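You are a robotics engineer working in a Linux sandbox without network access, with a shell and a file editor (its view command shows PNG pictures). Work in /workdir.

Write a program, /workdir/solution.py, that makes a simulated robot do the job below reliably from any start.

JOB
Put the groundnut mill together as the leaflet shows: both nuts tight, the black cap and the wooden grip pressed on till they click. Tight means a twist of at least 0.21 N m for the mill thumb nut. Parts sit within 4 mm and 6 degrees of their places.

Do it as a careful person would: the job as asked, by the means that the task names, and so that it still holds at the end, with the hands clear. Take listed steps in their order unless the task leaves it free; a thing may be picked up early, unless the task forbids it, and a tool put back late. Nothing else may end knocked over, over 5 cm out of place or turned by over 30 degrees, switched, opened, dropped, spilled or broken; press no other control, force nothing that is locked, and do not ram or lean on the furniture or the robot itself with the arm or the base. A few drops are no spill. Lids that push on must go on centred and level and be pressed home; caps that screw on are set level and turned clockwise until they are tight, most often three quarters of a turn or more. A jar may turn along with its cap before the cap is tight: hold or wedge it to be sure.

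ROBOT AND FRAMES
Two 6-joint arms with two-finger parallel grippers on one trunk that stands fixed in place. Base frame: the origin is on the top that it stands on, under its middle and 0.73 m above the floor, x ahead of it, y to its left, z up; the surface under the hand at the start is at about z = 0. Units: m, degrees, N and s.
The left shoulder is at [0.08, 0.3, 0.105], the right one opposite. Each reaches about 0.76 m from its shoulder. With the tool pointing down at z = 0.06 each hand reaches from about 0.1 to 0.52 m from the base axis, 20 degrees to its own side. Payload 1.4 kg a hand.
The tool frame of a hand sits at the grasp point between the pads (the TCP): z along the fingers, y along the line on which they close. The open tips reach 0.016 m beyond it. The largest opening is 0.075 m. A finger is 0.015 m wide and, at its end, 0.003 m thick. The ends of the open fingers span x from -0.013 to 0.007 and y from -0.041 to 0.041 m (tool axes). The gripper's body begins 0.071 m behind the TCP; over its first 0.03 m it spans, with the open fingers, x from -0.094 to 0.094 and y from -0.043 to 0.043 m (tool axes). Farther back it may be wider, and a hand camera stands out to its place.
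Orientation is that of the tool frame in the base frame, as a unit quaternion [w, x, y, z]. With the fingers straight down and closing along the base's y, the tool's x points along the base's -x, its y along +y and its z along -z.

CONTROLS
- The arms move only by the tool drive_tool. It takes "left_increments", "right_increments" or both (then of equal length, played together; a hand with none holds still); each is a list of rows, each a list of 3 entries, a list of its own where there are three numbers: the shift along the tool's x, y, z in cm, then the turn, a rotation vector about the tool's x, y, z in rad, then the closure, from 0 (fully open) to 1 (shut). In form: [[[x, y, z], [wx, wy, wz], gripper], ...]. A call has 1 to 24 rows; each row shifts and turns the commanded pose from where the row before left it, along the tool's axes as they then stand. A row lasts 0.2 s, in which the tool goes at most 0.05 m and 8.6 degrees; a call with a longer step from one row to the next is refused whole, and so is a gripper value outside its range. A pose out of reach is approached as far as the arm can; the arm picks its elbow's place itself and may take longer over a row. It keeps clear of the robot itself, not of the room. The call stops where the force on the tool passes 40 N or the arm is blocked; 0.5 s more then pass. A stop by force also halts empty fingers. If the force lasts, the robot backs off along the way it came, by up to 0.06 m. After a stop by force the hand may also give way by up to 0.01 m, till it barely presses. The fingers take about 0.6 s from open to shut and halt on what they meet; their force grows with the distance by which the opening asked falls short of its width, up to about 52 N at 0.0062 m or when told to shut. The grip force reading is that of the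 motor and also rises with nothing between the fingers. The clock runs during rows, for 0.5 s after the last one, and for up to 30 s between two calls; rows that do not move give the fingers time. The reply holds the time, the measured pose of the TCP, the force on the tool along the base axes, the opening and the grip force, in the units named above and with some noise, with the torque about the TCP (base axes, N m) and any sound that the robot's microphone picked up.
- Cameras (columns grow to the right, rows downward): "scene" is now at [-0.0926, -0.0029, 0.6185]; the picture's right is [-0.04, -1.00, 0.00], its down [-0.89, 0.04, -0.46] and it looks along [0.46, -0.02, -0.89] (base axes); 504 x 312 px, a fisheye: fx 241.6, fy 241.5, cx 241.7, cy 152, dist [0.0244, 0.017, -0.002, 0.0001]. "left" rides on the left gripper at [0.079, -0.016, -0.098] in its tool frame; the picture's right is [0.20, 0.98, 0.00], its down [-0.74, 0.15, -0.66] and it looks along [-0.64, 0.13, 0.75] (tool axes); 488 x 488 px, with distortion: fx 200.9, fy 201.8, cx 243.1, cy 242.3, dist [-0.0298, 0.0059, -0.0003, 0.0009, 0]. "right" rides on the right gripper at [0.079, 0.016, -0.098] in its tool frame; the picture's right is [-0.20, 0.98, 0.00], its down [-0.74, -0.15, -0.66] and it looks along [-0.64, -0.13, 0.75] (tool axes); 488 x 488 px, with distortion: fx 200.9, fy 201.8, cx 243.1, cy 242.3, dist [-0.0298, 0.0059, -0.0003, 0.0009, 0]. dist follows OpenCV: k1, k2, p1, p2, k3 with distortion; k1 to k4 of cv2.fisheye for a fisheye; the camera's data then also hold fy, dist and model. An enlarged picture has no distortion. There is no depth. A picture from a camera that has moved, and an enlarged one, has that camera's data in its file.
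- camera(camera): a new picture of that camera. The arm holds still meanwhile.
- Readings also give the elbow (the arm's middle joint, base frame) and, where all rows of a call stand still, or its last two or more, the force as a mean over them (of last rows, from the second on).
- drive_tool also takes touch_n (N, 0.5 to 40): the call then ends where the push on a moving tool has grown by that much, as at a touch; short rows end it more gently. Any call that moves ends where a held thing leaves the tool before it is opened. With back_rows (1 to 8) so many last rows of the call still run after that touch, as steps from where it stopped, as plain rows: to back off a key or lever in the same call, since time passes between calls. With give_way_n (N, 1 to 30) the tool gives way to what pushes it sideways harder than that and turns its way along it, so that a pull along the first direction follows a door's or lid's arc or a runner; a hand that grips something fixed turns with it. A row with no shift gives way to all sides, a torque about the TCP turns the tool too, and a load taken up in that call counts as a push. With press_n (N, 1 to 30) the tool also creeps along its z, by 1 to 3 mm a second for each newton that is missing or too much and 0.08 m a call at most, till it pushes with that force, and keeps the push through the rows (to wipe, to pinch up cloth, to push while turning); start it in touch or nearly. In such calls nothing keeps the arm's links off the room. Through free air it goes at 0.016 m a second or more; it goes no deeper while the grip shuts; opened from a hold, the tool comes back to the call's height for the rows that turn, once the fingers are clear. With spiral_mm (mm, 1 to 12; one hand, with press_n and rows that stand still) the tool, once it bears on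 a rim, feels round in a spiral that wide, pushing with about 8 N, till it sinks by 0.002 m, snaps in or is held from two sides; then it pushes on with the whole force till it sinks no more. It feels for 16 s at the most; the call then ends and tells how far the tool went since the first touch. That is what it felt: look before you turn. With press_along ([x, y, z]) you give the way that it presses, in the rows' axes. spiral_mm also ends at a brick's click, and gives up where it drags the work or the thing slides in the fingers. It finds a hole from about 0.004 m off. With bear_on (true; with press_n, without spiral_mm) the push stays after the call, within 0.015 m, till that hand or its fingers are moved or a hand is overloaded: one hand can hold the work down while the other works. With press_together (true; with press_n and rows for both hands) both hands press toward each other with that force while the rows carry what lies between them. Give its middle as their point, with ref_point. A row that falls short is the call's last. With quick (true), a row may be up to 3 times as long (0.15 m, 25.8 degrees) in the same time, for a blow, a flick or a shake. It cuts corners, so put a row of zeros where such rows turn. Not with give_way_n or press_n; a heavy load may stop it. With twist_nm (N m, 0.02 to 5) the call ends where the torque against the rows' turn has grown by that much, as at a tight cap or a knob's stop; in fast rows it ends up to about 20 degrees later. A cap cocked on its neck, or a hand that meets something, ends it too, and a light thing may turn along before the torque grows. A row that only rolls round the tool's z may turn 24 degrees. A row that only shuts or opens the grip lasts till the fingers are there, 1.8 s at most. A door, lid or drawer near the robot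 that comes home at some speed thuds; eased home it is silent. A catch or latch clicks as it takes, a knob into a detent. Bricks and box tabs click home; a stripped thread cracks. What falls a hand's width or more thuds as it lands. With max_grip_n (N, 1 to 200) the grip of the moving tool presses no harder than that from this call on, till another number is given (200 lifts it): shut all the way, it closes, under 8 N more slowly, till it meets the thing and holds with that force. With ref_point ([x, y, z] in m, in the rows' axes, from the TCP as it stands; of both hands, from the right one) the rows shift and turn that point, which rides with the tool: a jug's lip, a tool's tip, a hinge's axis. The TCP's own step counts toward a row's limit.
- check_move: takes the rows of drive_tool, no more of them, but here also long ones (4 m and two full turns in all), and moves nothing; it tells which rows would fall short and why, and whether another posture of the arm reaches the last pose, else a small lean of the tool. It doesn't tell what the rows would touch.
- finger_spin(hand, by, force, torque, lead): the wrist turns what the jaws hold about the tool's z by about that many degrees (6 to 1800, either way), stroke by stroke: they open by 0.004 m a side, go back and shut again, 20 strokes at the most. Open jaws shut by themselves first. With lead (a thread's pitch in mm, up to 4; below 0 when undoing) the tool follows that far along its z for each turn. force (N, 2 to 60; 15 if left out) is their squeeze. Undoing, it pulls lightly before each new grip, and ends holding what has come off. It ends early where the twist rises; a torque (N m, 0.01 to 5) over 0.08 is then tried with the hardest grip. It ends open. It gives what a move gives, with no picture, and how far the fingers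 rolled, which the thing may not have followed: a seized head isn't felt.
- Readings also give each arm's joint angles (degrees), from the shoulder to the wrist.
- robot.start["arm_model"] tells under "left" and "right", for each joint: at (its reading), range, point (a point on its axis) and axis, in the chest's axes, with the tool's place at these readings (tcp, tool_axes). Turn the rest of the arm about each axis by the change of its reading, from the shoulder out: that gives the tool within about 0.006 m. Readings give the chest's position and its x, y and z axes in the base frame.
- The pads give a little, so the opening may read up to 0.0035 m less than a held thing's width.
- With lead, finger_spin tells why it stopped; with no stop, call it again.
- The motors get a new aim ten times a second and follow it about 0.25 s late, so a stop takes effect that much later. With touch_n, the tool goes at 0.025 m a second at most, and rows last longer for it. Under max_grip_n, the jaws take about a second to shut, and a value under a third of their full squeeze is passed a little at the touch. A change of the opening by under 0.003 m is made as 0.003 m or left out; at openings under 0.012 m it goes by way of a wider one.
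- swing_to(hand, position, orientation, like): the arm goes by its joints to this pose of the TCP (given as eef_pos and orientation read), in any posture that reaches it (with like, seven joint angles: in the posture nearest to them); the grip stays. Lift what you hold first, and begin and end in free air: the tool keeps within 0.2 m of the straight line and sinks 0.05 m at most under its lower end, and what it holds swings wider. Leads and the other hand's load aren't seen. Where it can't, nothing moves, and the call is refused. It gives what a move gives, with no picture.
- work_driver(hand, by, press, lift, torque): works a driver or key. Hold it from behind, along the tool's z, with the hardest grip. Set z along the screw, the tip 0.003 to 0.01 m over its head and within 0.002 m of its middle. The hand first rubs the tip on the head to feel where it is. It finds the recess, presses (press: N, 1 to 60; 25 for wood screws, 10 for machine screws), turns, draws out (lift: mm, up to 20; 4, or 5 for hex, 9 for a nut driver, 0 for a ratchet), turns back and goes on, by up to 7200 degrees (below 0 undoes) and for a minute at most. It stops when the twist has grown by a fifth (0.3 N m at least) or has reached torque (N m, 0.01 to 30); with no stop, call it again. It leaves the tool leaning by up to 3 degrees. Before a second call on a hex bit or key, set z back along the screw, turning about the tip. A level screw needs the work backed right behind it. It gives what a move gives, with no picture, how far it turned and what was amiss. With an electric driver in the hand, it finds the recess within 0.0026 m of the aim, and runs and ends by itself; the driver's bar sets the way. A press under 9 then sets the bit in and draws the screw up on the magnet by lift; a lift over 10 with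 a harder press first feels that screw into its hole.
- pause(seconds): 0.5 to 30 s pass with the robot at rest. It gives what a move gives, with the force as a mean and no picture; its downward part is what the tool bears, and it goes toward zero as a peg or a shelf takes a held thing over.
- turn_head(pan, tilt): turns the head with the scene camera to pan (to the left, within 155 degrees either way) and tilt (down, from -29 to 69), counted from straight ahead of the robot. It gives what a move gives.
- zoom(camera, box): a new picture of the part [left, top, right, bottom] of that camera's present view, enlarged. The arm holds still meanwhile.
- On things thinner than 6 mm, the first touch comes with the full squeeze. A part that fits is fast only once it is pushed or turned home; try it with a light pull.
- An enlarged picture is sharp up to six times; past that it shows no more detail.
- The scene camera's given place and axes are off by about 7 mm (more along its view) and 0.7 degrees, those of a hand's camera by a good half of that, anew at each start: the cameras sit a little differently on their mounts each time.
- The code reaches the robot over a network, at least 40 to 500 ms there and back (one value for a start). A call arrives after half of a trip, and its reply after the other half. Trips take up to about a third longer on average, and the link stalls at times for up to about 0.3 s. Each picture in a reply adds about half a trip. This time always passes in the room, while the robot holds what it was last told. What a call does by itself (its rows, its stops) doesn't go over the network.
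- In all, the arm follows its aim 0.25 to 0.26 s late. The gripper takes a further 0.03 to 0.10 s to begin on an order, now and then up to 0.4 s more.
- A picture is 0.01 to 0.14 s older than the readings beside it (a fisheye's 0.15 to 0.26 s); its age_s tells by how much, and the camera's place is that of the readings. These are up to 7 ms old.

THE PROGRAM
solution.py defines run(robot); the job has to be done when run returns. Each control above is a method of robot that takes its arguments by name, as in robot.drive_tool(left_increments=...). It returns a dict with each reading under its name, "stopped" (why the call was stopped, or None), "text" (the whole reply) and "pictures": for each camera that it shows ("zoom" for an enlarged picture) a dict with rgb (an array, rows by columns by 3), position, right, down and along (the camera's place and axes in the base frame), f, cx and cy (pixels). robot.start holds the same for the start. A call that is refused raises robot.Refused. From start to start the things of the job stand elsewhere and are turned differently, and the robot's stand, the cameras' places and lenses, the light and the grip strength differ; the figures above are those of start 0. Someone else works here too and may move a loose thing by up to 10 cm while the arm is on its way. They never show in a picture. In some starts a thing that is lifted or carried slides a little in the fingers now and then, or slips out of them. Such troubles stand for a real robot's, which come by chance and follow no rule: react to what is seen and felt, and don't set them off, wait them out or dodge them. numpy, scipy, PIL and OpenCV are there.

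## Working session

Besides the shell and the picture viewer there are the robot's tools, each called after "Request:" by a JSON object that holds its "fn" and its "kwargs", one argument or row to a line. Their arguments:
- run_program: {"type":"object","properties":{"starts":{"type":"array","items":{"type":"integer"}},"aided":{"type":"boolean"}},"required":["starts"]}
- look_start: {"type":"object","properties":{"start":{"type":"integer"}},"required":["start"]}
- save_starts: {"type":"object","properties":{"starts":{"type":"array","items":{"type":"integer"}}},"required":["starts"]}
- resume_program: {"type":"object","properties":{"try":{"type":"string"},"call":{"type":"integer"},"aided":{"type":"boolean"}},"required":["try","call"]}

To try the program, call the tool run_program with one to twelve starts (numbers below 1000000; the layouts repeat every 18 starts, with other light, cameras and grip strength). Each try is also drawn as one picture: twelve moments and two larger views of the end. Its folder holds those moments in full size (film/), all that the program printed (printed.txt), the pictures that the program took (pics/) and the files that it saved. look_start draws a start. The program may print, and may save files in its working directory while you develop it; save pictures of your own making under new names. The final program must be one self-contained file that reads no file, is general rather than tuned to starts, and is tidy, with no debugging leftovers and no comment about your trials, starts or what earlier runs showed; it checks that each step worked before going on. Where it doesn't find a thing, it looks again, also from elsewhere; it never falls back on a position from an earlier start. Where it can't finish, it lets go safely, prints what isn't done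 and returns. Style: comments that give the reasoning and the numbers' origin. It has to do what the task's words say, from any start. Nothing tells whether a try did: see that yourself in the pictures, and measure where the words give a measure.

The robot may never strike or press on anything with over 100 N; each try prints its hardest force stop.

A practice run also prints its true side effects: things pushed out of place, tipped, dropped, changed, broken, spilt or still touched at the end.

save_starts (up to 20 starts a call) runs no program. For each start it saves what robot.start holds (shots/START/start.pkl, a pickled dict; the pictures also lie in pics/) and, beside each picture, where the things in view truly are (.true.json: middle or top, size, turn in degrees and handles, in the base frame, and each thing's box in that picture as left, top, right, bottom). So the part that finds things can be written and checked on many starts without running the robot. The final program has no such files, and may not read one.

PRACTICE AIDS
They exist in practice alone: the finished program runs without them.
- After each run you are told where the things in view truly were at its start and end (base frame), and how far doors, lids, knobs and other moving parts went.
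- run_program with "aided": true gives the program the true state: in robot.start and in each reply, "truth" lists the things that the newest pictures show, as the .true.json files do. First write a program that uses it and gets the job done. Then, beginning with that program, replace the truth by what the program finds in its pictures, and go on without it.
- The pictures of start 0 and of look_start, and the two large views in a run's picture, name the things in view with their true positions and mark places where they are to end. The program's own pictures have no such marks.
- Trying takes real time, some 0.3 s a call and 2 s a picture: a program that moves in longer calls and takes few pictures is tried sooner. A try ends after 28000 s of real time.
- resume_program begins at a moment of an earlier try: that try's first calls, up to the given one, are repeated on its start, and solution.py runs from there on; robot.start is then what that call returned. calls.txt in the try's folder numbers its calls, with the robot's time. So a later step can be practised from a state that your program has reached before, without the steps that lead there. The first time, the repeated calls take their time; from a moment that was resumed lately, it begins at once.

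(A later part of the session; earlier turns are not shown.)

```bash
cd /workdir/dev; cat p5_find.py p6_arm.py
```

```text
# ----------------------------------------------------------------------------
# Finding things on the table by colour, outline and edges.
# ----------------------------------------------------------------------------
def stitched(tiles, focal=850.0):
    """One picture from enlarged pictures that a camera took without moving."""
    ends = [(np.array([[0, 0], t["rgb"].shape[1::-1]]) - [t["cx"], t["cy"]]) / t["f"] for t in tiles]
    low, high = np.min(ends, (0, 1)), np.max(ends, (0, 1))
    size = tuple(int(n) for n in (high - low) * focal)
    total, weight = 0, 1e-6
    for tile in tiles:
        k = focal / tile["f"]
        warp = np.c_[np.eye(2) * k, -low * focal - k * np.array([tile["cx"], tile["cy"]])]
        ramps = [np.minimum(np.arange(n) + 1, n - np.arange(n)) for n in tile["rgb"].shape[:2]]
        share = cv2.warpAffine(np.minimum.outer(*ramps).astype(np.float32) ** 2, warp, size)[..., None]
        total += share * cv2.warpAffine(tile["rgb"], warp, size, borderMode=cv2.BORDER_REPLICATE)
        weight += share
    return dict(tiles[0], rgb=(total / weight).astype(np.uint8), f=focal, cx=-low[0] * focal, cy=-low[1] * focal)


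class Colours:
    """Sorts a view's pixels by their colour against the green table's, which
    cancels the camera's cast and the light. warm is log(red / green), cool is
    log(blue / green) and bright is log(green), each less the table's."""

    def __init__(self, view):
        log = cv2.GaussianBlur(view.log, (0, 0), 0.7)
        r, g, b = log.transpose(2, 0, 1)
        green = (g - r > 0.07) & (2 * g - r - b > 0.08) & (g > 3.6)
        r, g, b = (log - (np.median(log[green], 0) if green.any() else 0)).transpose(2, 0, 1)
        self.warm, self.cool, self.bright = r - g, b - g, g
        self.blank = view.rgb.max(2) == 0
        # Measured (warm, cool): table within 0.06 of nought, greys (0.17, 0.1 to 0.2),
        # wood (0.42, -0.1 to -0.25), brass (0.38, -0.67), red paint (0.9, 0.1).
        red = self.warm > 0.6
        gold = ~red & (self.cool < -0.38) & (self.warm > 0.12)
        wood = ~red & ~gold & (self.warm > 0.29) & (self.cool < 0.03)
        # Black gloss mirrors the table's green, but darker than any shadow.
        self.table = ~gold & (0.7 * self.warm + 0.3 * self.cool < 0.085) & (self.bright > -0.8)
        grey = ~(red | gold | wood | self.table | self.blank)
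        self.masks = {"red": red, "gold": gold, "wood": wood,
                      "light": grey & (self.bright > -0.65), "dark": grey & (self.bright < -0.15)}


def silhouette(view, scene, grown=0):
    """The pixels that the scene's solids cover, widened by `grown` pixels."""
    mask = np.zeros((view.height, view.width), np.uint8)
    for solids, T in scene:
        for solid in solids:
            points = carry(T, solid.hull())
            if np.max((points - view.eye[:3, 3]) @ view.eye[:3, 2]) > 0.01:
                cv2.fillConvexPoly(mask, cv2.convexHull(np.round(view.project(points)).astype(np.int32)), 1)
    return cv2.dilate(mask, np.ones((2 * grown + 1,) * 2, np.uint8)) > 0


def outline_match(view, image, kind, poses, fine=True):
    """For each pose, the image's mean within the part's outline less that just
    outside it. For an image that is 1 on the part's colour, a true pose gives about 1."""
    def seen(points, poses):
        return view.project(points @ poses[:, :3, :3].transpose(0, 2, 1) + poses[:, None, :3, 3])

    scores = view.pick(image, seen(kind.patch if fine else kind.core, poses), 0.5).mean(1)
    likely = scores > (0 if fine else 0.55)
    angles = np.linspace(0, 2 * np.pi, 33 if fine else 13)[1:]
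    ways = np.c_[np.cos(angles), np.sin(angles)]
    corners = seen(kind.corners, poses[likely])
    rim = np.take_along_axis(corners, np.argmax(corners @ ways.T, 1)[..., None], 1)
    rim = np.concatenate([rim, (rim + np.roll(rim, 1, 1)) / 2], 1)
    ways = np.vstack([ways, unit(ways + np.roll(ways, 1, 0))])
    scale = view.focal[0] / np.linalg.norm(poses[likely, :3, 3] - view.eye[:3, 3], axis=1)
    scores[likely] -= view.pick(image, rim + ways * scale[:, None, None] * (2 if fine else 5) * MM, 0.5).mean(1)
    return np.where(likely, scores, 0)


def grid(low, high, step):
    x, y = np.meshgrid(*[np.arange(a, b + step / 2, step) for a, b in zip(low[:2], high[:2])])
    return np.c_[x.ravel(), y.ravel(), 0 * x.ravel()]


def search(view, colours, kind, rest, low, high, known, yaws=None, count=1):
    """Looks for a part that rests on the table in the pose `rest`, at any turn,
    with its middle between the corners low and high. `known` is the scene of
    things already placed. Returns (score, pose) for the likely spots, best first."""
    image = colours.masks[kind.colour].astype(np.float32)
    image[silhouette(view, known, 1) | colours.blank] = 0.5
    middle = carry(rest, kind.middle)
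    if yaws is None:
        period = kind.period if rest[2, 2] ** 2 > 0.9 else 2 * np.pi
        yaws = np.arange(0, period + 1e-6, min(7 * MM / kind.size, 15 * DEG))
    spots = grid(low, high, np.clip(kind.size / 10, 3 * MM, 7 * MM)) + middle[2] * UP
    # Only spots near a rim of the right colour can hold the part.
    span = int(kind.size * view.focal[0] / length(spots.mean(0) - view.eye[:3, 3])) | 1
    share = view.pick(cv2.blur((image > 0.7).astype(np.float32), (span, span)), view.project(spots), 0)
    spots = spots[(share > 0.04) & (view.pick(cv2.dilate(colours.table.astype(np.uint8), np.ones((3 * span,) * 2)),
                                             view.project(spots), 0) > 0)]
    if len(spots) == 0:
        return []
    poses = np.tile([upright((0, 0, 0), yaw) @ shifted(rest, -middle) for yaw in yaws], (len(spots), 1, 1, 1))
    poses[..., :3, 3] += spots[:, None]
    scores = np.stack([outline_match(view, image, kind, poses[:, j], False) for j in range(len(yaws))], 1)
    found = []
    while len(found) < 14 and scores.max() > 0.25 and sum(f[0] > 1.35 for f in found) < count:
        i, j = np.unravel_index(np.argmax(scores), scores.shape)
        # Trying the other quarter turns too tells the ends and sides of a nearly even part apart.
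        quarters = range(int(round((yaws[-1] - yaws[0]) / (np.pi / 2))) or 1)
        starts = [turned_about(poses[i, j], n * np.pi / 2 * UP, spots[i]) for n in quarters]
        found.append(max((judged(view, colours, image, kind, T, known) for T in starts), key=lambda f: f[0]))
        scores[np.linalg.norm(spots - spots[i], axis=1) < kind.size + 8 * MM] = 0
    return sorted(found, key=lambda f: -f[0])


def judged(view, colours, image, kind, T, known):
    """Fits the part's edges from T. The score adds outline and edges, each up to
    1, and takes off for a grey of the wrong shade."""
    for step in (3 * MM, 2 * MM, 1 * MM):
        turns = (0, -0.7, 0.7) if kind.period or abs(T[2, 2]) < 0.9 else (0,)
        near = np.array([shifted(turned_about(T, UP * n * step / kind.size, carry(T, kind.middle)), by)
                         for by in grid([-step] * 2, [step] * 2, step) for n in turns])
        scores = outline_match(view, image, kind, near)
        T = near[np.argmax(scores)]
    if scores.max() < 0.3:
        return float(scores.max()), T
    spread = ([3 * MM, 3 * MM, 0.3 * MM], [0.2 * DEG, 0.2 * DEG, 5 * DEG])
    T, support, _ = max((fit([view], kind.solids, T, known, spread, reach=reach * MM) for reach in (1.5, 4)),
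                        key=lambda f: f[1])
    if kind.bore:
        # The bore is what tells a burr from the cooker's discs of the same size.
        support = (support + edge_support(view, kind.bore, T, known)) / 2
    score = outline_match(view, image, kind, T[None])[0] + support
    if kind.shade is not None:
        pixels = view.project(carry(T, kind.patch))
        pixels = pixels[view.pick(image, pixels, 0) > 0.7]
        if len(pixels):
            cool, bright = (np.percentile(view.pick(i, pixels, 0), 60) for i in (colours.cool, colours.bright))
            score -= max(abs(cool - kind.shade[0]) - 0.03, 0) * 6 + max(abs(bright - kind.shade[1]) - 0.25, 0) * 2
    return float(score), T


# ----------------------------------------------------------------------------
# Driving an arm accurately in spite of its soft, sticky joints.
# ----------------------------------------------------------------------------
WIDEST = 0.075


class Trouble(Exception):
    """A step did not work out; the message says what was seen or felt."""


class Arm:
    """Poses given to and got from an Arm are true ones: the motors' reading,
    corrected by `bias` (a turn in tool axes) and `drift`, which pictures supply."""

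    # A joint follows only once its aim is this far beyond it (measured in small steps).
    PLAY = np.array([0.05, 0.1, 0.1, 0.75, 0.6, 0.7]) * DEG
    SAG = np.array([0.4, 1, 1, 2, 1.2, 1.2]) * DEG  # in free air no joint trails its aim by more

    def __init__(self, robot, side):
        self.robot, self.side = robot, side
        self.linkage = Linkage(robot.start["arm_model"][side], np.array(robot.start["chest position"]))
        self.bias, self.drift = np.eye(4), np.zeros(3)
        self.read(robot.start)
        self.aim, self.gap = self.q.copy(), WIDEST
        self.lean = np.zeros(6)  # how much of its play each joint has taken up, -1 to 1
        self.lens = View(robot.start["pictures"][side])
        self.given_mount = inverse(self.linkage.tool(self.q)) @ self.lens.eye
        self.mount = self.given_mount
        self.at_mill = None  # bias and drift at the mill, once that has been seen

    def read(self, reply):
        w, x, y, z = reply[self.side + "_orientation"]
        self.q = self.linkage.joints(pose(reply[self.side + "_eef_pos"], Rotation.from_quat([x, y, z, w]).as_matrix()))
        self.opening = reply[self.side + "_opening"]
        self.force = np.array(reply[self.side + "_wrist_force"])
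        self.torque = np.array(reply[self.side + "_wrist_torque"])
        self.reply = reply

    @property
    def tool(self):
        return self.tools(self.q)

    def tools(self, q):
        T = self.linkage.tool(q) @ self.bias
        T[..., :3, 3] += self.drift
        return T

    def joints(self, T):
        T = np.array(T)
        T[..., :3, 3] -= self.drift
        return self.linkage.joints(T @ inverse(self.bias))

    def is_at(self, T):
        """Takes note that the tool truly is at T."""
        reading = self.linkage.tool(self.q)
        self.bias, self.drift = pose(axes=reading[:3, :3].T @ T[:3, :3]), T[:3, 3] - reading[:3, 3]

    def hand(self):
        """The hand as an entry of a scene: it hides things from its camera."""
        return hand_solids(self.opening), self.tool

    def look(self, points):
        """An enlarged picture of the given points from the hand's camera."""
        self.lens.eye = self.tool @ self.mount
        view = View(self.robot.zoom(camera=self.side, box=self.lens.box_around(points))["pictures"]["zoom"])
        # The wrist creeps on after a move; the picture tells where it has got to.
        self.q = self.linkage.joints(view.eye @ inverse(self.given_mount))
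        view.eye = self.tool @ self.mount
        return view

    def find_mount(self):
        """Places the camera on the hand by the two open fingertips, which must
        show dark against a plain ground. Their corners lie at `tips`."""
        tips = np.array([[6.5, side * (self.opening / MM / 2 + 1.3), 15.5] for side in (-1, 1)]) * MM
        view = self.look(carry(self.tool, np.vstack([tips + [0, side * 0.022, 0] for side in (-1, 1)])))
        view.eye = self.given_mount
        grey = view.rgb.mean(2)
        dark = np.argwhere(grey < 0.55 * np.median(grey))[:, ::-1]
        seen = []
        for pixel in view.project(tips):
            near = dark[np.linalg.norm(dark - pixel, axis=1) < 0.1 * view.focal[0]]
            if len(near) < 50:
                raise Trouble(f"the {self.side} fingertips do not show")
            seen.append(near[near[:, 1] < near[:, 1].min() + 4].mean(0))
        offset = least_squares(lambda by: (view.project(tips + by * MM) - seen).ravel(), np.zeros(3)).x
        self.mount = shifted(self.given_mount, -offset * MM)

    def send(self, aims, gap=None, **how):
        """Plays joint aims as rows of drive_tool. A change of the fingers' gap comes
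        first, in a row of its own. Returns why it stopped, or None."""
        gap = self.gap if gap is None else float(np.clip(gap, 0, WIDEST))
        rows, last = [], self.aim
        for aim in [self.aim] * (gap != self.gap) + list(aims):
            whole = inverse(self.linkage.tool(last)) @ self.linkage.tool(aim)
            # A row may go 50 mm and 8.6 degrees at most.
            count = int(max(length(whole[:3, 3]) / 0.044, length(turn_of(whole)) / (7.5 * DEG))) + 1
            between = np.linspace(last, aim, count + 1)
            for a, b in zip(between, between[1:]):
                step = inverse(self.linkage.tool(a)) @ self.linkage.tool(b)
                rows.append((b, [(step[:3, 3] * 100).tolist(), turn_of(step).tolist(), 1 - gap / WIDEST]))
            last = aim
        self.heard = ""
        for first in range(0, len(rows), 24):
            some, sag = rows[first:first + 24], self.aim - self.q
            self.read(self.robot.drive_tool(**{self.side + "_increments": [row for _, row in some]}, **how))
            self.heard, self.gap = self.heard + self.reply["text"], gap
            for aim, _ in some:
                self.lean = np.clip(self.lean + (aim - self.aim) / self.PLAY / 2, -1, 1)
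                self.aim = aim
            if self.reply["stopped"] or "commanded pose is now the measured" in self.reply["text"]:
                self.aim, self.lean = self.q.copy(), np.zeros(6)
                return self.reply["stopped"] or "it fell short"
            if "out of reach" in self.reply["text"]:
                self.aim = self.q + sag
                return "it was out of reach"
        return None

    @property
    def sag(self):
        """How far the joints' load holds them back from their aims."""
        return self.aim - self.q - self.lean * self.PLAY

    def follow(self, path, gap=None, sag=None, **how):
        """Takes the joints along a path, aiming ahead of each by its sag and its play."""
        sag = self.sag if sag is None else sag
        aims, lean = [], self.lean
        for before, q in zip([self.q, *path], path):
            # The play is crossed gradually, or the readings' scatter would make it hunt.
            lean = np.clip(lean + (q - before) / (0.3 * DEG), -1, 1)
            aims.append(q + sag + lean * self.PLAY)
        stopped = self.send(aims + aims[-1:], gap, **how)
        if not stopped:
            self.lean = lean
        return stopped

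    def through(self, poses, **how):
        path = self.joints(poses)
        if np.min(self.linkage.slack(path)) < -1 * DEG:
            raise Trouble("a move would leave the arm's reach")
        return self.follow(path, **how)

    def line(self, goal, speed=0.05, **how):
        """Moves the tool straight to a pose, at `speed` in m/s."""
        start = self.tool
        far = max(length(goal[:3, 3] - start[:3, 3]), 0.15 * length(turn_of(inverse(start) @ goal)))
        count = int(far / (0.2 * speed)) + 1
        return self.through([blend(start, goal, (n + 1) / count) for n in range(count)], **how)

    def nudge(self, point, by, rows=1, **how):
        """Shifts a point of the tool (tool axes) by the three big joints alone. They have
        hardly any play, so this is the exact way to go a few millimetres."""
        nudged = self.tools(self.q + np.eye(6)[:3] * 1e-4)
        slopes = np.array([carry(T, point) - carry(self.tool, point) for T in nudged]).T / 1e-4
        step = np.r_[np.linalg.solve(slopes, by), 0, 0, 0]
        return self.send([self.aim + step * min(n / rows, 1) for n in range(1, rows + 2)], **how)

    def settle(self, goal, point=(0, 0, 0), within=0.9 * MM):
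        """Brings the tool to a pose, above all its `point` (tool axes)."""
        for attempt in range(4):
            miss = carry(goal, point) - carry(self.tool, point)
            if attempt < 2 and (length(turn_of(inverse(goal) @ self.tool)) > 0.9 * DEG or length(miss) > 5 * MM):
                stopped = self.line(goal)
            elif length(miss) > within:
                stopped = self.nudge(point, miss * (1 if length(miss) > 2 * MM else 0.7))
            else:
                return
            if stopped:
                raise Trouble(f"the {self.side} hand was stopped: {stopped}")

    def set_gap(self, gap, **how):
        return self.send([], gap, **how)
```

```bash
cd /workdir/dev; cat p7_plan.py p8_table.py
```

```text
# ----------------------------------------------------------------------------
# Free space, grasps and routes.
# ----------------------------------------------------------------------------
def hand_balls(gap):
    """Balls (x, y, z, radius in tool axes) that cover a hand and its camera.
    A finger is a wedge that widens away from the camera at 45 degrees."""
    balls = []
    for z, xs, radius, out in ((13.5, (-2, 3.5), 2.5, 1.3), (7.5, (-9, -3, 3), 3.2, 2.2), (0, (-15, -6, 3.5), 4.5, 3),
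                               (-11, (-24, -11, 2), 6.5, 4.5), (-24, (-35, -18, -1), 9, 7.5),
                               (-40, (-54, -29, -3), 12, 10.5), (-59, (-82, -56, -30, -4), 14, 12.5)):
        balls += [(x, side * (gap / MM / 2 + out), z, radius) for x in xs for side in (-1, 1)]
    balls += [(x, y, -84, 16) for x in (-82, -57, -32, -7) for y in (-28, 0, 28)]
    balls += [(-68, 0, -105, 30), (-40, 0, -125, 33), (-44, 0, -162, 36), (12, 0, -119, 12), (42, 0, -116, 16),
              (84, -16, -111, 22), (84, 16, -111, 22)]
    return np.array(balls) * MM


def arm_balls(linkage, q):
    """Centres of balls of radius LINK that cover the arm from shoulder to wrist."""
    shoulder, elbow, wrist, cross = np.moveaxis(linkage.skeleton(q), -2, 0)
    flat = unit((cross - linkage.base) * [1, 1, 0])
    motor = cross + 0.045 * np.cross(unit(cross - wrist), np.cross(UP, flat))
    return np.stack([shoulder + s * (elbow - shoulder) for s in (0.2, 0.4, 0.6, 0.8)]
                    + [elbow + s * (wrist - elbow) for s in (0, 0.2, 0.4, 0.6, 0.8, 1)] + [cross, motor], -2)


LINK = 0.042


class Space:
    """What is in the way: the table, points on the things on it, and the wall on its left."""

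    def __init__(self, points, wall):
        self.tree, self.wall = cKDTree(points), wall

    def room(self, centres, radii):
        gap = self.tree.query(centres, distance_upper_bound=float(np.max(radii)) + 0.04)[0]
        return np.minimum(np.minimum(gap, self.wall - centres[..., 1]) - radii, 0.04)

    def clearance(self, arm, q, gap, load=None):
        """The least distance from arm, hand and load (points in tool axes) to anything,
        for each row of joints. The fingertips may come five times as near to the table."""
        T = arm.tools(q)
        balls, links = hand_balls(gap), arm_balls(arm.linkage, q) + arm.drift
        centres = balls[:, :3] @ T[:, :3, :3].transpose(0, 2, 1) + T[:, None, :3, 3]
        small = balls[:, 3] < 0.01
        least = [self.room(centres[:, small], balls[small, 3]), self.room(centres[:, ~small], balls[~small, 3]),
                 self.room(links, LINK), (centres[..., 2] - balls[:, 3]) * np.where(balls[:, 2] > -0.02, 5, 1)]
        # The hand against its own upper arm and base; check_move stops the camera 90 and 118 mm from them.
        own = np.concatenate([links[:, :4], np.tile(arm.linkage.base + arm.drift + UP * [[-0.03], [0.02]], (len(q), 1, 1))], 1)
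        apart = np.linalg.norm(centres[:, [0, 1, -10, -8, -2, -1], None] - own[:, None], axis=3)
        least += [apart[:, :4].min(2) - LINK - 0.035, apart[:, 4:, :4].min(2) - 0.083, apart[:, 4:, 4:].min(2) - 0.11]
        if load is not None:
            points = load @ T[:, :3, :3].transpose(0, 2, 1) + T[:, None, :3, 3]
            least += [self.room(points, 0.002), points[..., 2],
                      np.linalg.norm(points[:, :, None] - own[:, None], axis=3).min(2) - LINK - 0.01]
        return np.min([each.min(1) for each in least], 0)

    def merit(self, arm, tools, gap):
        """How good tool poses are, from 0 (only just possible) to 1 (ample room and reach)."""
        q = arm.joints(tools.reshape(-1, 4, 4))
        merit = np.minimum((arm.linkage.slack(q) - 3 * DEG) / (10 * DEG), 1)
        able = merit > 0
        if able.any():
            merit[able] = np.minimum(merit[able], (self.clearance(arm, q[able], gap) - 3 * MM) / (9 * MM))
        return merit.reshape(tools.shape[:-2])

    def route(self, arm, goal, gap, load=None):
        """Joint angles that lead from where the arm is to `goal` through free air:
        the shortest way over a net of way points, its legs checked only as needed."""
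        ends = np.array([arm.q, goal])
        raised = arm.joints(lifted(arm.tools(ends), [0.025, 0.05, 0.09, 0.15])).reshape(-1, 6)
        back = arm.joints([T @ pose((0, 0, -d)) for T in arm.tools(ends) for d in (0.04, 0.08)])
        inward = -np.sign(arm.linkage.base[1])
        net = [arm.joints(pose([*(arm.linkage.base[:2] + r * np.array([np.cos(a), np.sin(a)])), z], hand_axes(a, t * DEG)))
               for a in inward * np.arange(-30, 91, 15) * DEG for r in (0.2, 0.29, 0.38, 0.47)
               for z, t in ((0.1, 15), (0.18, 25), (0.27, 42), (0.36, 70))]
        nodes = np.vstack([raised, back, net])
        nodes = nodes[arm.linkage.slack(nodes) > 3 * DEG]
        nodes = np.vstack([ends, nodes[self.clearance(arm, nodes, gap, load) > 0.008]])
        places, tight = arm.tools(nodes)[:, :3, 3], self.clearance(arm, ends, gap, load)
        if tight[1] < 0:
            raise Trouble(f"there is no room for the {arm.side} arm where it is to go")
        far = (np.linalg.norm(places[:, None] - places, axis=2)
               + 0.1 * np.linalg.norm(nodes[:, None] - nodes, axis=2))
        for margin in (0.022, 0.012):
            cost, checked = far + 0.03, set()
            for _ in range(400):
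                total, before = dijkstra(cost, indices=0, return_predecessors=True)
                if not np.isfinite(total[1]):
                    break
                chain = [1]
                while chain[0]:
                    chain.insert(0, before[chain[0]])
                legs = [leg for leg in zip(chain, chain[1:]) if leg not in checked]
                if not legs:
                    return nodes[chain]
                for i, j in legs:
                    checked.add((i, j))
                    q = np.linspace(nodes[i], nodes[j], int(far[i, j] / 0.012) + 2)
                    # Close to a tight start or goal the margin may be as small as it is there.
                    away = np.linalg.norm(arm.tools(q)[:, None, :3, 3] - places[:2], axis=2)
                    needed = np.minimum(np.min(tight - 0.002 + 0.15 * away, 1), margin)
                    if np.any(self.clearance(arm, q, gap, load) < needed):
                        cost[i, j] = cost[j, i] = np.inf
        raise Trouble(f"there is no free way for the {arm.side} arm")


class Grasp:
    """A way to hold a part: the tool's pose in the part's frame and the width
    between the pads (given in mm and degrees). `slant` leans the whole hand about its
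    heading, for a sloping wall. `cost` counts against it when there is a choice."""

    def __init__(self, point, heading, tilt, width, floor=0.0, depth=None, slant=0.0, cost=0.0):
        lean = turn(slant * DEG * np.array([np.cos(heading * DEG), np.sin(heading * DEG), 0]))
        axes = lean @ hand_axes(heading * DEG, tilt * DEG)
        if depth is None:
            # The pads take the point as deep between them as leaves the tips 3 mm over the floor.
            spare = point[2] - floor - 3 - 6 * abs(axes[2, 0])
            depth = np.clip(16 - spare / max(-axes[2, 2], 0.1), 3, 13)
        self.tool = pose((np.array(point) - axes @ [1, 0, depth]) * MM, axes)
        self.point, self.width, self.slanted = np.array(point) * MM, width * MM, lean @ UP if slant else None
        self.gap = min(self.width + (24 if slant else 18) * MM, WIDEST)
        self.cost = cost + abs(min(abs(tilt), abs(abs(tilt) - 90)) - 25) / 200


def grasps_for(name):
    tilts = (-15, 0, 12, 22, 28, 34, 39, 43)
    sideways = [s * t for s in (-1, 1) for t in range(50, 131, 8)]
    if name in ("lower burr", "upper burr"):
        return [Grasp((0, 0, 9), 0, t, 56) for t in tilts]
    if name == "bowl":
        return [Grasp((0, 0, 18), 0, t, 37.8, floor=5.3) for t in tilts]
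    if name == "spindle":
        return [Grasp((0, 0, z), 0, t, 10) for z in (125, 145) for t in (22, 28, 34, 39, 45, 55)]
    if name == "hopper":
        # Across the wall, clear of the ears. The pads settle midway between the cone's slope and the upright rim.
        return [Grasp((48.5 * np.cos(a * DEG), 48.5 * np.sin(a * DEG), 40), a + 90 * s, t, 9, depth=5, slant=17 * s)
                for a in range(30, 151, 12) for s in (-1, 1) for t in tilts]
    if name == "bridge":
        # Across the middle ring the fingers can turn 24 degrees before they meet the bar.
        # Held by its far half, its near end would hide everything from the camera.
        return ([Grasp((-28, 0, 8), 0, t, 13.6, cost=0.15) for t in tilts]
                + [Grasp((0, 0, 8), h, t, 24, cost=0.01 * (24 - abs(h))) for h in (-24, -16, 16, 24) for t in tilts])
    if name == "crank":
        return ([Grasp((x, 0, 7), h, t, 13.6) for x in (30, 55) for h in (0, 180) for t in tilts]
                + [Grasp((0, 0, 8), h, t, 26, cost=0.1) for h in (-24, 24, 156, 204) for t in tilts]
                + [Grasp((PIN, 0, 29), h, t, 8, floor=15, cost=0.3) for h in range(0, 360, 20) for t in tilts])
    if name == "grip":
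        return [Grasp((0, 0, 20), 0, t, 23.6, depth=9) for t in sideways]
    height, width = {"worm": (22, 24.2), "nut": (13, 29.2), "collar": (19, 22), "cap": (11, 22)}[name]
    return [Grasp((0, 0, height), 0, t, width) for t in tilts]


def alike(kind, T):
    """The poses in which a part at T looks the same."""
    period = kind.period or 10 * DEG
    return np.array([T @ upright((0, 0, 0), a) for a in np.arange(0, 2 * np.pi - 1e-6, period)])


def lifted(poses, heights):
    out = np.repeat(poses[..., None, :, :], len(heights), -3)
    out[..., 2, 3] += heights
    return out


# ----------------------------------------------------------------------------
# What is where, and the moves that every step shares.
# ----------------------------------------------------------------------------
class Seat:
    """A part's place in the stand's frame (mm). On its way down the part passes `gates`:
    heights at which it meets a peg, each with the points of the part that must be on
    target there. It is let go `drop` above its place."""

    def __init__(self, name, height, gates, x=0, yaw=0, drop=2):
        self.name, self.height, self.release = name, height * MM, (height + drop) * MM
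        self.gates = [(z * MM, np.array(mouths) * MM) for z, mouths in gates]
        self.top = self.gates[0][0] if name != "hopper" else TIP * MM  # above this it is clear of the mill
        self.place = upright((x * MM, 0, height * MM), yaw * DEG)


BOSS, STUD, TIP = 62, 178, 217  # the heights of the boss, the studs and the seated spindle
BORE = [(0, 0, 0)]
# In the leaflet's order. The stand's x points to the left; the leaflet has the crank to the right.
# The hand does not fit down between the posts, so burrs and worm slide the last of their way.
SEATS = [Seat("bowl", 30, [(BOSS, BORE)]),
         Seat("spindle", 30, [(BOSS, BORE)]),
         Seat("lower burr", 62, [(TIP, BORE)], drop=70),
         Seat("upper burr", 77, [(TIP, BORE)], drop=55),
         Seat("worm", 98, [(TIP, BORE)], drop=34),
         Seat("hopper", 94, [(STUD - 26, [(-POST, 0, 26), (POST, 0, 26)])]),
         Seat("bridge", 146, [(TIP, BORE), (STUD, [(-POST, 0, 0), (POST, 0, 0)])]),
         Seat("nut", 160, [(STUD, BORE)], x=POST, drop=8),
         Seat("nut", 160, [(STUD, BORE)], x=-POST, drop=8),
         Seat("collar", 160, [(TIP, BORE)]),
         Seat("crank", 190, [(TIP, BORE)], yaw=180),
         Seat("cap", 204.5, [(TIP, BORE)]),
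         Seat("grip", 204.5, [(231, BORE)], x=-PIN)]

PARK = np.array([0, 130, 75, 40, 0, 0]) * DEG  # folded up and back, out of the head's view
BENCH = np.array([0.04, -0.45]), np.array([0.68, 0.62])  # all of the table that the arms reach
STAND_SKIN = skin_of(STAND, 4 * MM)


class Part:
    def __init__(self, name, T):
        self.name, self.kind, self.T = name, KINDS[name], T

    @property
    def middle(self):
        return carry(self.T, self.kind.middle)


def rests_of(name):
    """The poses in which a part may rest on the table, the usual one first."""
    if name == "grip":  # on its bulge and its narrow end
        return [pose((0, 0, 11.8 * MM), spins(1, 86.7 * DEG))]
    return [np.eye(4)]


class Table:
    def __init__(self, robot):
        self.robot = robot
        self.arms = [Arm(robot, "left"), Arm(robot, "right")]
        self.stand = self.head = self.left_edge = None
        self.loose, self.fitted, self.clutter = [], [], np.zeros((0, 3))
        self.held = None  # (arm, part, the part's pose in tool axes)

    def scene(self, but=None):
        """Everything with a known shape and place."""
        return [(STAND, self.stand)] + [(p.kind.solids, p.T) for p in self.fitted + self.loose if p is not but]

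    def named(self, name):
        return [p for p in self.loose if p.name == name]

    def space(self, arm, but=(), more=()):
        things = self.fitted + self.loose + list(more)
        other = self.arms[arm is self.arms[0]]
        ways = unit([w for w in np.ndindex(5, 5, 5) if 0 in w or 4 in w] - np.array(2))
        balls = np.vstack([arm_balls(other.linkage, PARK), other.linkage.base, other.linkage.base - 0.04 * UP,
                           carry(other.linkage.tool(PARK), hand_balls(0.05)[::5, :3]),
                           [(-0.025, 0, z) for z in np.arange(0, 0.7, 0.04)]])  # the last are the head's pole
        # A grab rail runs along the wall, 35 mm beyond the table's edge; the wall is 85 mm beyond.
        rail = [(x, self.left_edge + 0.035, z) for x in np.arange(-0.4, 0.7, 0.01) for z in (0.28, 0.3, 0.32)]
        return Space(np.vstack([carry(self.stand, STAND_SKIN), self.clutter, rail,
                                (balls[:, None] + LINK * ways).reshape(-1, 3) + arm.drift]
                               + [carry(p.T, p.kind.skin) for p in things if p not in but]),
                     self.left_edge + 0.08)

    # ---- looking with the head

    def head_view(self, points=None):
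        """The head's view of some points, or else of the whole table."""
        if points is not None:
            return View(self.robot.zoom(camera="scene", box=self.head.box_around(points))["pictures"]["zoom"],
                        self.head.eye)
        pixels = self.head.project(grid(*BENCH, 0.1))
        low = np.maximum(pixels.min(0), 0)
        high = np.minimum(pixels.max(0) + 10, [self.head.width, self.head.height])
        side = 134  # enlarged nearly four times, a pixel is under a millimetre
        lefts, tops = (np.linspace(a, b - side, int(np.ceil((b - a - 8) / (side - 8)))).astype(int).tolist()
                       for a, b in zip(low, high))
        return View(stitched([self.robot.zoom(camera="scene", box=[x, y, x + side, y + side])["pictures"]["zoom"]
                              for x in lefts for y in tops]), self.head.eye)

    def find_stand(self, view):
        """Finds the stand, and corrects the head camera so that it stands level on z = 0."""
        if self.stand is None:
            found = search(view, Colours(view), KINDS["plate"], np.eye(4), *BENCH, [])
            if not found:
                raise Trouble("the stand does not show")
            rough, reach = found[0][1], 0.015
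        else:
            rough, reach = self.stand, 0.04
        solids = STAND + [Placed(p.kind.solids, inverse(rough) @ p.T) for p in self.fitted]
        starts = sorted((slide_to_edges(view, solids, turned_about(rough, UP * a * DEG, rough[:3, 3]), [], reach)
                         for a in range(-12, 13, 2)), key=lambda start: -start[1])
        T, support, _ = max((fit([view], solids, T, [], (reach, [0.7 * DEG, 0.7 * DEG, 10 * DEG]), rough)
                             for T, _ in starts[:3]), key=lambda f: f[1])
        if support < 0.35:
            raise Trouble("the stand does not show")
        level = upright([*T[:2, 3], 0], np.pi / 2 + wrap(yaw_of(T) - np.pi / 2, np.pi))
        if self.stand is None:
            view.eye = self.head.eye = upright(level[:3, 3], yaw_of(T)) @ inverse(T) @ view.eye
        elif np.abs(carry(level, hull_of(STAND)) - carry(self.stand, hull_of(STAND))).max() < 8 * MM:
            return
        for part in self.fitted:
            part.T = level @ inverse(self.stand) @ part.T
        self.stand = level
        for arm in self.arms:
            arm.at_mill = None

    def survey(self):
        """Parks the arms and finds the parts still to be fitted, and all else that is in the way."""
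        for arm in self.arms:
            self.park(arm)
        view = self.head_view()
        self.find_stand(view)
        colours = Colours(view)
        self.loose = [p for p in self.loose if not self.has_gone(view, colours, p)]
        self.identify(view, colours, *BENCH)
        self.map_clutter(view, colours)

    def has_gone(self, view, colours, part):
        """Whether bare table shows where the part was. The slim spindle goes with its holder."""
        if part.name == "spindle" and part.T[2, 2] > 0.9:
            return all(self.has_gone(view, colours, holder) for holder in self.named("holder"))
        pixels = view.project(carry(part.T, part.kind.core))
        return view.pick(colours.table & ~colours.blank, pixels, False).mean() > 0.3

    def missing(self, name):
        wanted = 1 if name == "holder" else sum(seat.name == name for seat in SEATS[len(self.fitted):])
        return wanted - len(self.named(name))

    def identify(self, view, colours, low, high):
        """Looks for the missing parts between two corners on the table. Large and brightly
        coloured things come first: they then explain their share of the picture."""
        for name in ("holder", "bowl", "hopper", "crank", "bridge", "nut", "grip", "upper burr",
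                     "lower burr", "collar", "worm", "cap"):
            count = self.missing(name)
            if count > 0:
                found = search(view, colours, KINDS[name], rests_of(name)[0], low, high, self.scene(), count=count)
                self.loose += [Part(name, T) for score, T in found[:count] if score > 0.9]
        if self.missing("spindle"):
            self.loose += [Part("spindle", shifted(holder.T, 6 * MM * UP)) for holder in self.named("holder")]

    def map_clutter(self, view, colours):
        """Whatever is neither table nor a known thing is taken to be as big as it could
        be: a column on each spot, as high as the picture stays covered above it."""
        links = [([Lathe([(0, -70), (70, -35), (70, 35), (0, 70)])], pose(centre)) for arm in self.arms
                 for centre in np.vstack([arm_balls(arm.linkage, arm.q)[:5], arm.linkage.base])]
        plates = [([box(-55, 55, -125, 125, 0, 20)], pose(arm.linkage.base * [1, 1, 0])) for arm in self.arms]
        known = silhouette(view, self.scene() + links + plates, 5) | colours.blank
        spots = grid(BENCH[0] - [0, 0.1], BENCH[1] + 0.08, 0.008)
        on_table = view.pick(colours.table & ~colours.blank, view.project(spots), False)
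        self.left_edge = float(np.percentile(spots[on_table & (spots[:, 0] > 0.2), 1], 99.8))
        strange = cv2.morphologyEx((~colours.table & ~known).astype(np.uint8), cv2.MORPH_OPEN, np.ones((3, 3))) > 0
        spots = spots[spots[:, 1] < self.left_edge - 0.012]
        columns = spots[:, None] + np.arange(0, 0.28, 0.008)[:, None] * UP
        pixels = view.project(columns)
        covered = view.pick(strange, pixels, False)
        standing = np.cumprod(covered | ~view.inside(pixels) | view.pick(known, pixels, True), 1) > 0
        standing &= np.cumsum(covered[:, ::-1] | ~view.inside(pixels)[:, ::-1], 1)[:, ::-1] > 0
        self.clutter = columns[standing & covered[:, :1]]

    # ---- moving

    def travel(self, arm, goal, gap=None):
        """Takes the arm through free air to a tool pose or to joint angles."""
        goal = arm.joints(goal) if np.ndim(goal) == 2 else goal
        if arm.linkage.slack(goal) < 0:
            raise Trouble(f"a pose is out of the {arm.side} arm's reach")
        load, width = None, max(arm.opening, gap or 0)
        if self.held and self.held[0] is arm:
            load = carry(self.held[2], skin_of(self.held[1].kind.solids, 0.012))
        nodes = self.space(arm).route(arm, goal, width, load) if self.stand is not None else [arm.q, goal]
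        path = []
        for a, b in zip(nodes, nodes[1:]):
            step = inverse(arm.tools(a)) @ arm.tools(b)
            count = int(max(length(step[:3, 3]) / 0.028, np.abs(b - a).max() / (5 * DEG))) + 3
            path += [a + (b - a) * (1 - np.cos(np.pi * (n + 1) / count)) / 2 for n in range(count)]
        stopped = arm.follow(path, gap)
        if stopped:
            raise Trouble(f"the {arm.side} arm was stopped on its way: {stopped}")
        arm.aim = arm.q + np.clip(arm.aim - arm.q, -arm.SAG, arm.SAG)

    def park(self, arm):
        if np.abs(arm.q - PARK).max() > 4 * DEG:
            self.travel(arm, PARK, None if self.held else WIDEST)

    def vantage(self, arm, room):
        """Goes to a place, `room` clear of things, from which the hand's camera sees the whole mill."""
        heading = np.arctan2(*(self.stand[:2, 3] - arm.linkage.base[:2])[::-1])
        back = np.array([np.cos(heading), np.sin(heading), 0])
        views = np.array([pose(self.stand[:3, 3] - d * back + z * UP, hand_axes(heading, t * DEG))
                          for d in (0.07, 0.11, 0.15, 0.2, 0.25) for z, t in ((0.26, 32), (0.22, 25), (0.17, 18))])
        q = arm.joints(views)
        free = np.minimum(self.space(arm).clearance(arm, np.nan_to_num(q), max(arm.gap, 0.04)), room)
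        self.travel(arm, views[np.argmax(np.where(arm.linkage.slack(q) > 4 * DEG, free, -1))])

    def bring_out(self, arm):
        """Only one arm is out at a time. Its first move is to get its bearings."""
        self.park(self.arms[arm is self.arms[0]])
        if arm.at_mill is None:
            self.vantage(arm, 0.04)
            self.get_bearings(arm, rough=True)
        arm.bias, arm.drift = arm.at_mill

    def get_bearings(self, arm, rough=False):
        """Corrects the arm's readings by how its camera sees the stand and the parts that sit firmly on it."""
        view = arm.look(np.vstack([carry(self.stand, hull_of(STAND) * (1.5 if rough else 1.1))]
                                  + [carry(T, hull_of(solids)) for solids, T in self.load()]))
        firm = [p for p in self.fitted if p.name in ("bowl", "hopper", "bridge")]
        mill = STAND + [Placed(p.kind.solids, inverse(self.stand) @ p.T) for p in firm]
        for attempt in range(4):
            others = [(p.kind.solids, p.T) for p in self.fitted + self.loose if p not in firm]
            others += [arm.hand()] + self.load()
            if rough and not attempt:
                T = slide_to_edges(view, mill, self.stand, others, 0.045)[0]
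                T, support, _ = fit([view], mill, T, others, (0.025, 5 * DEG), self.stand, 10 * MM)
            else:
                T, support = locate(view, mill, self.stand, others, (6 * MM, 1.5 * DEG), 0.012,
                                    carry(inverse(self.stand), arm.tool[:3, 3]))
            before = arm.tool
            arm.is_at(self.stand @ inverse(T) @ before)
            view.eye = arm.tool @ arm.mount
            if length((arm.tool - before)[:3, 3]) < 3 * MM:
                break
        if support < 0.3:
            raise Trouble(f"the {arm.side} hand's camera does not make out the stand")
        arm.at_mill = arm.bias, arm.drift
        return view

    def load(self):
        """The held part as a scene."""
        return [(self.held[1].kind.solids, self.held[0].tool @ self.held[2])] if self.held else []
```

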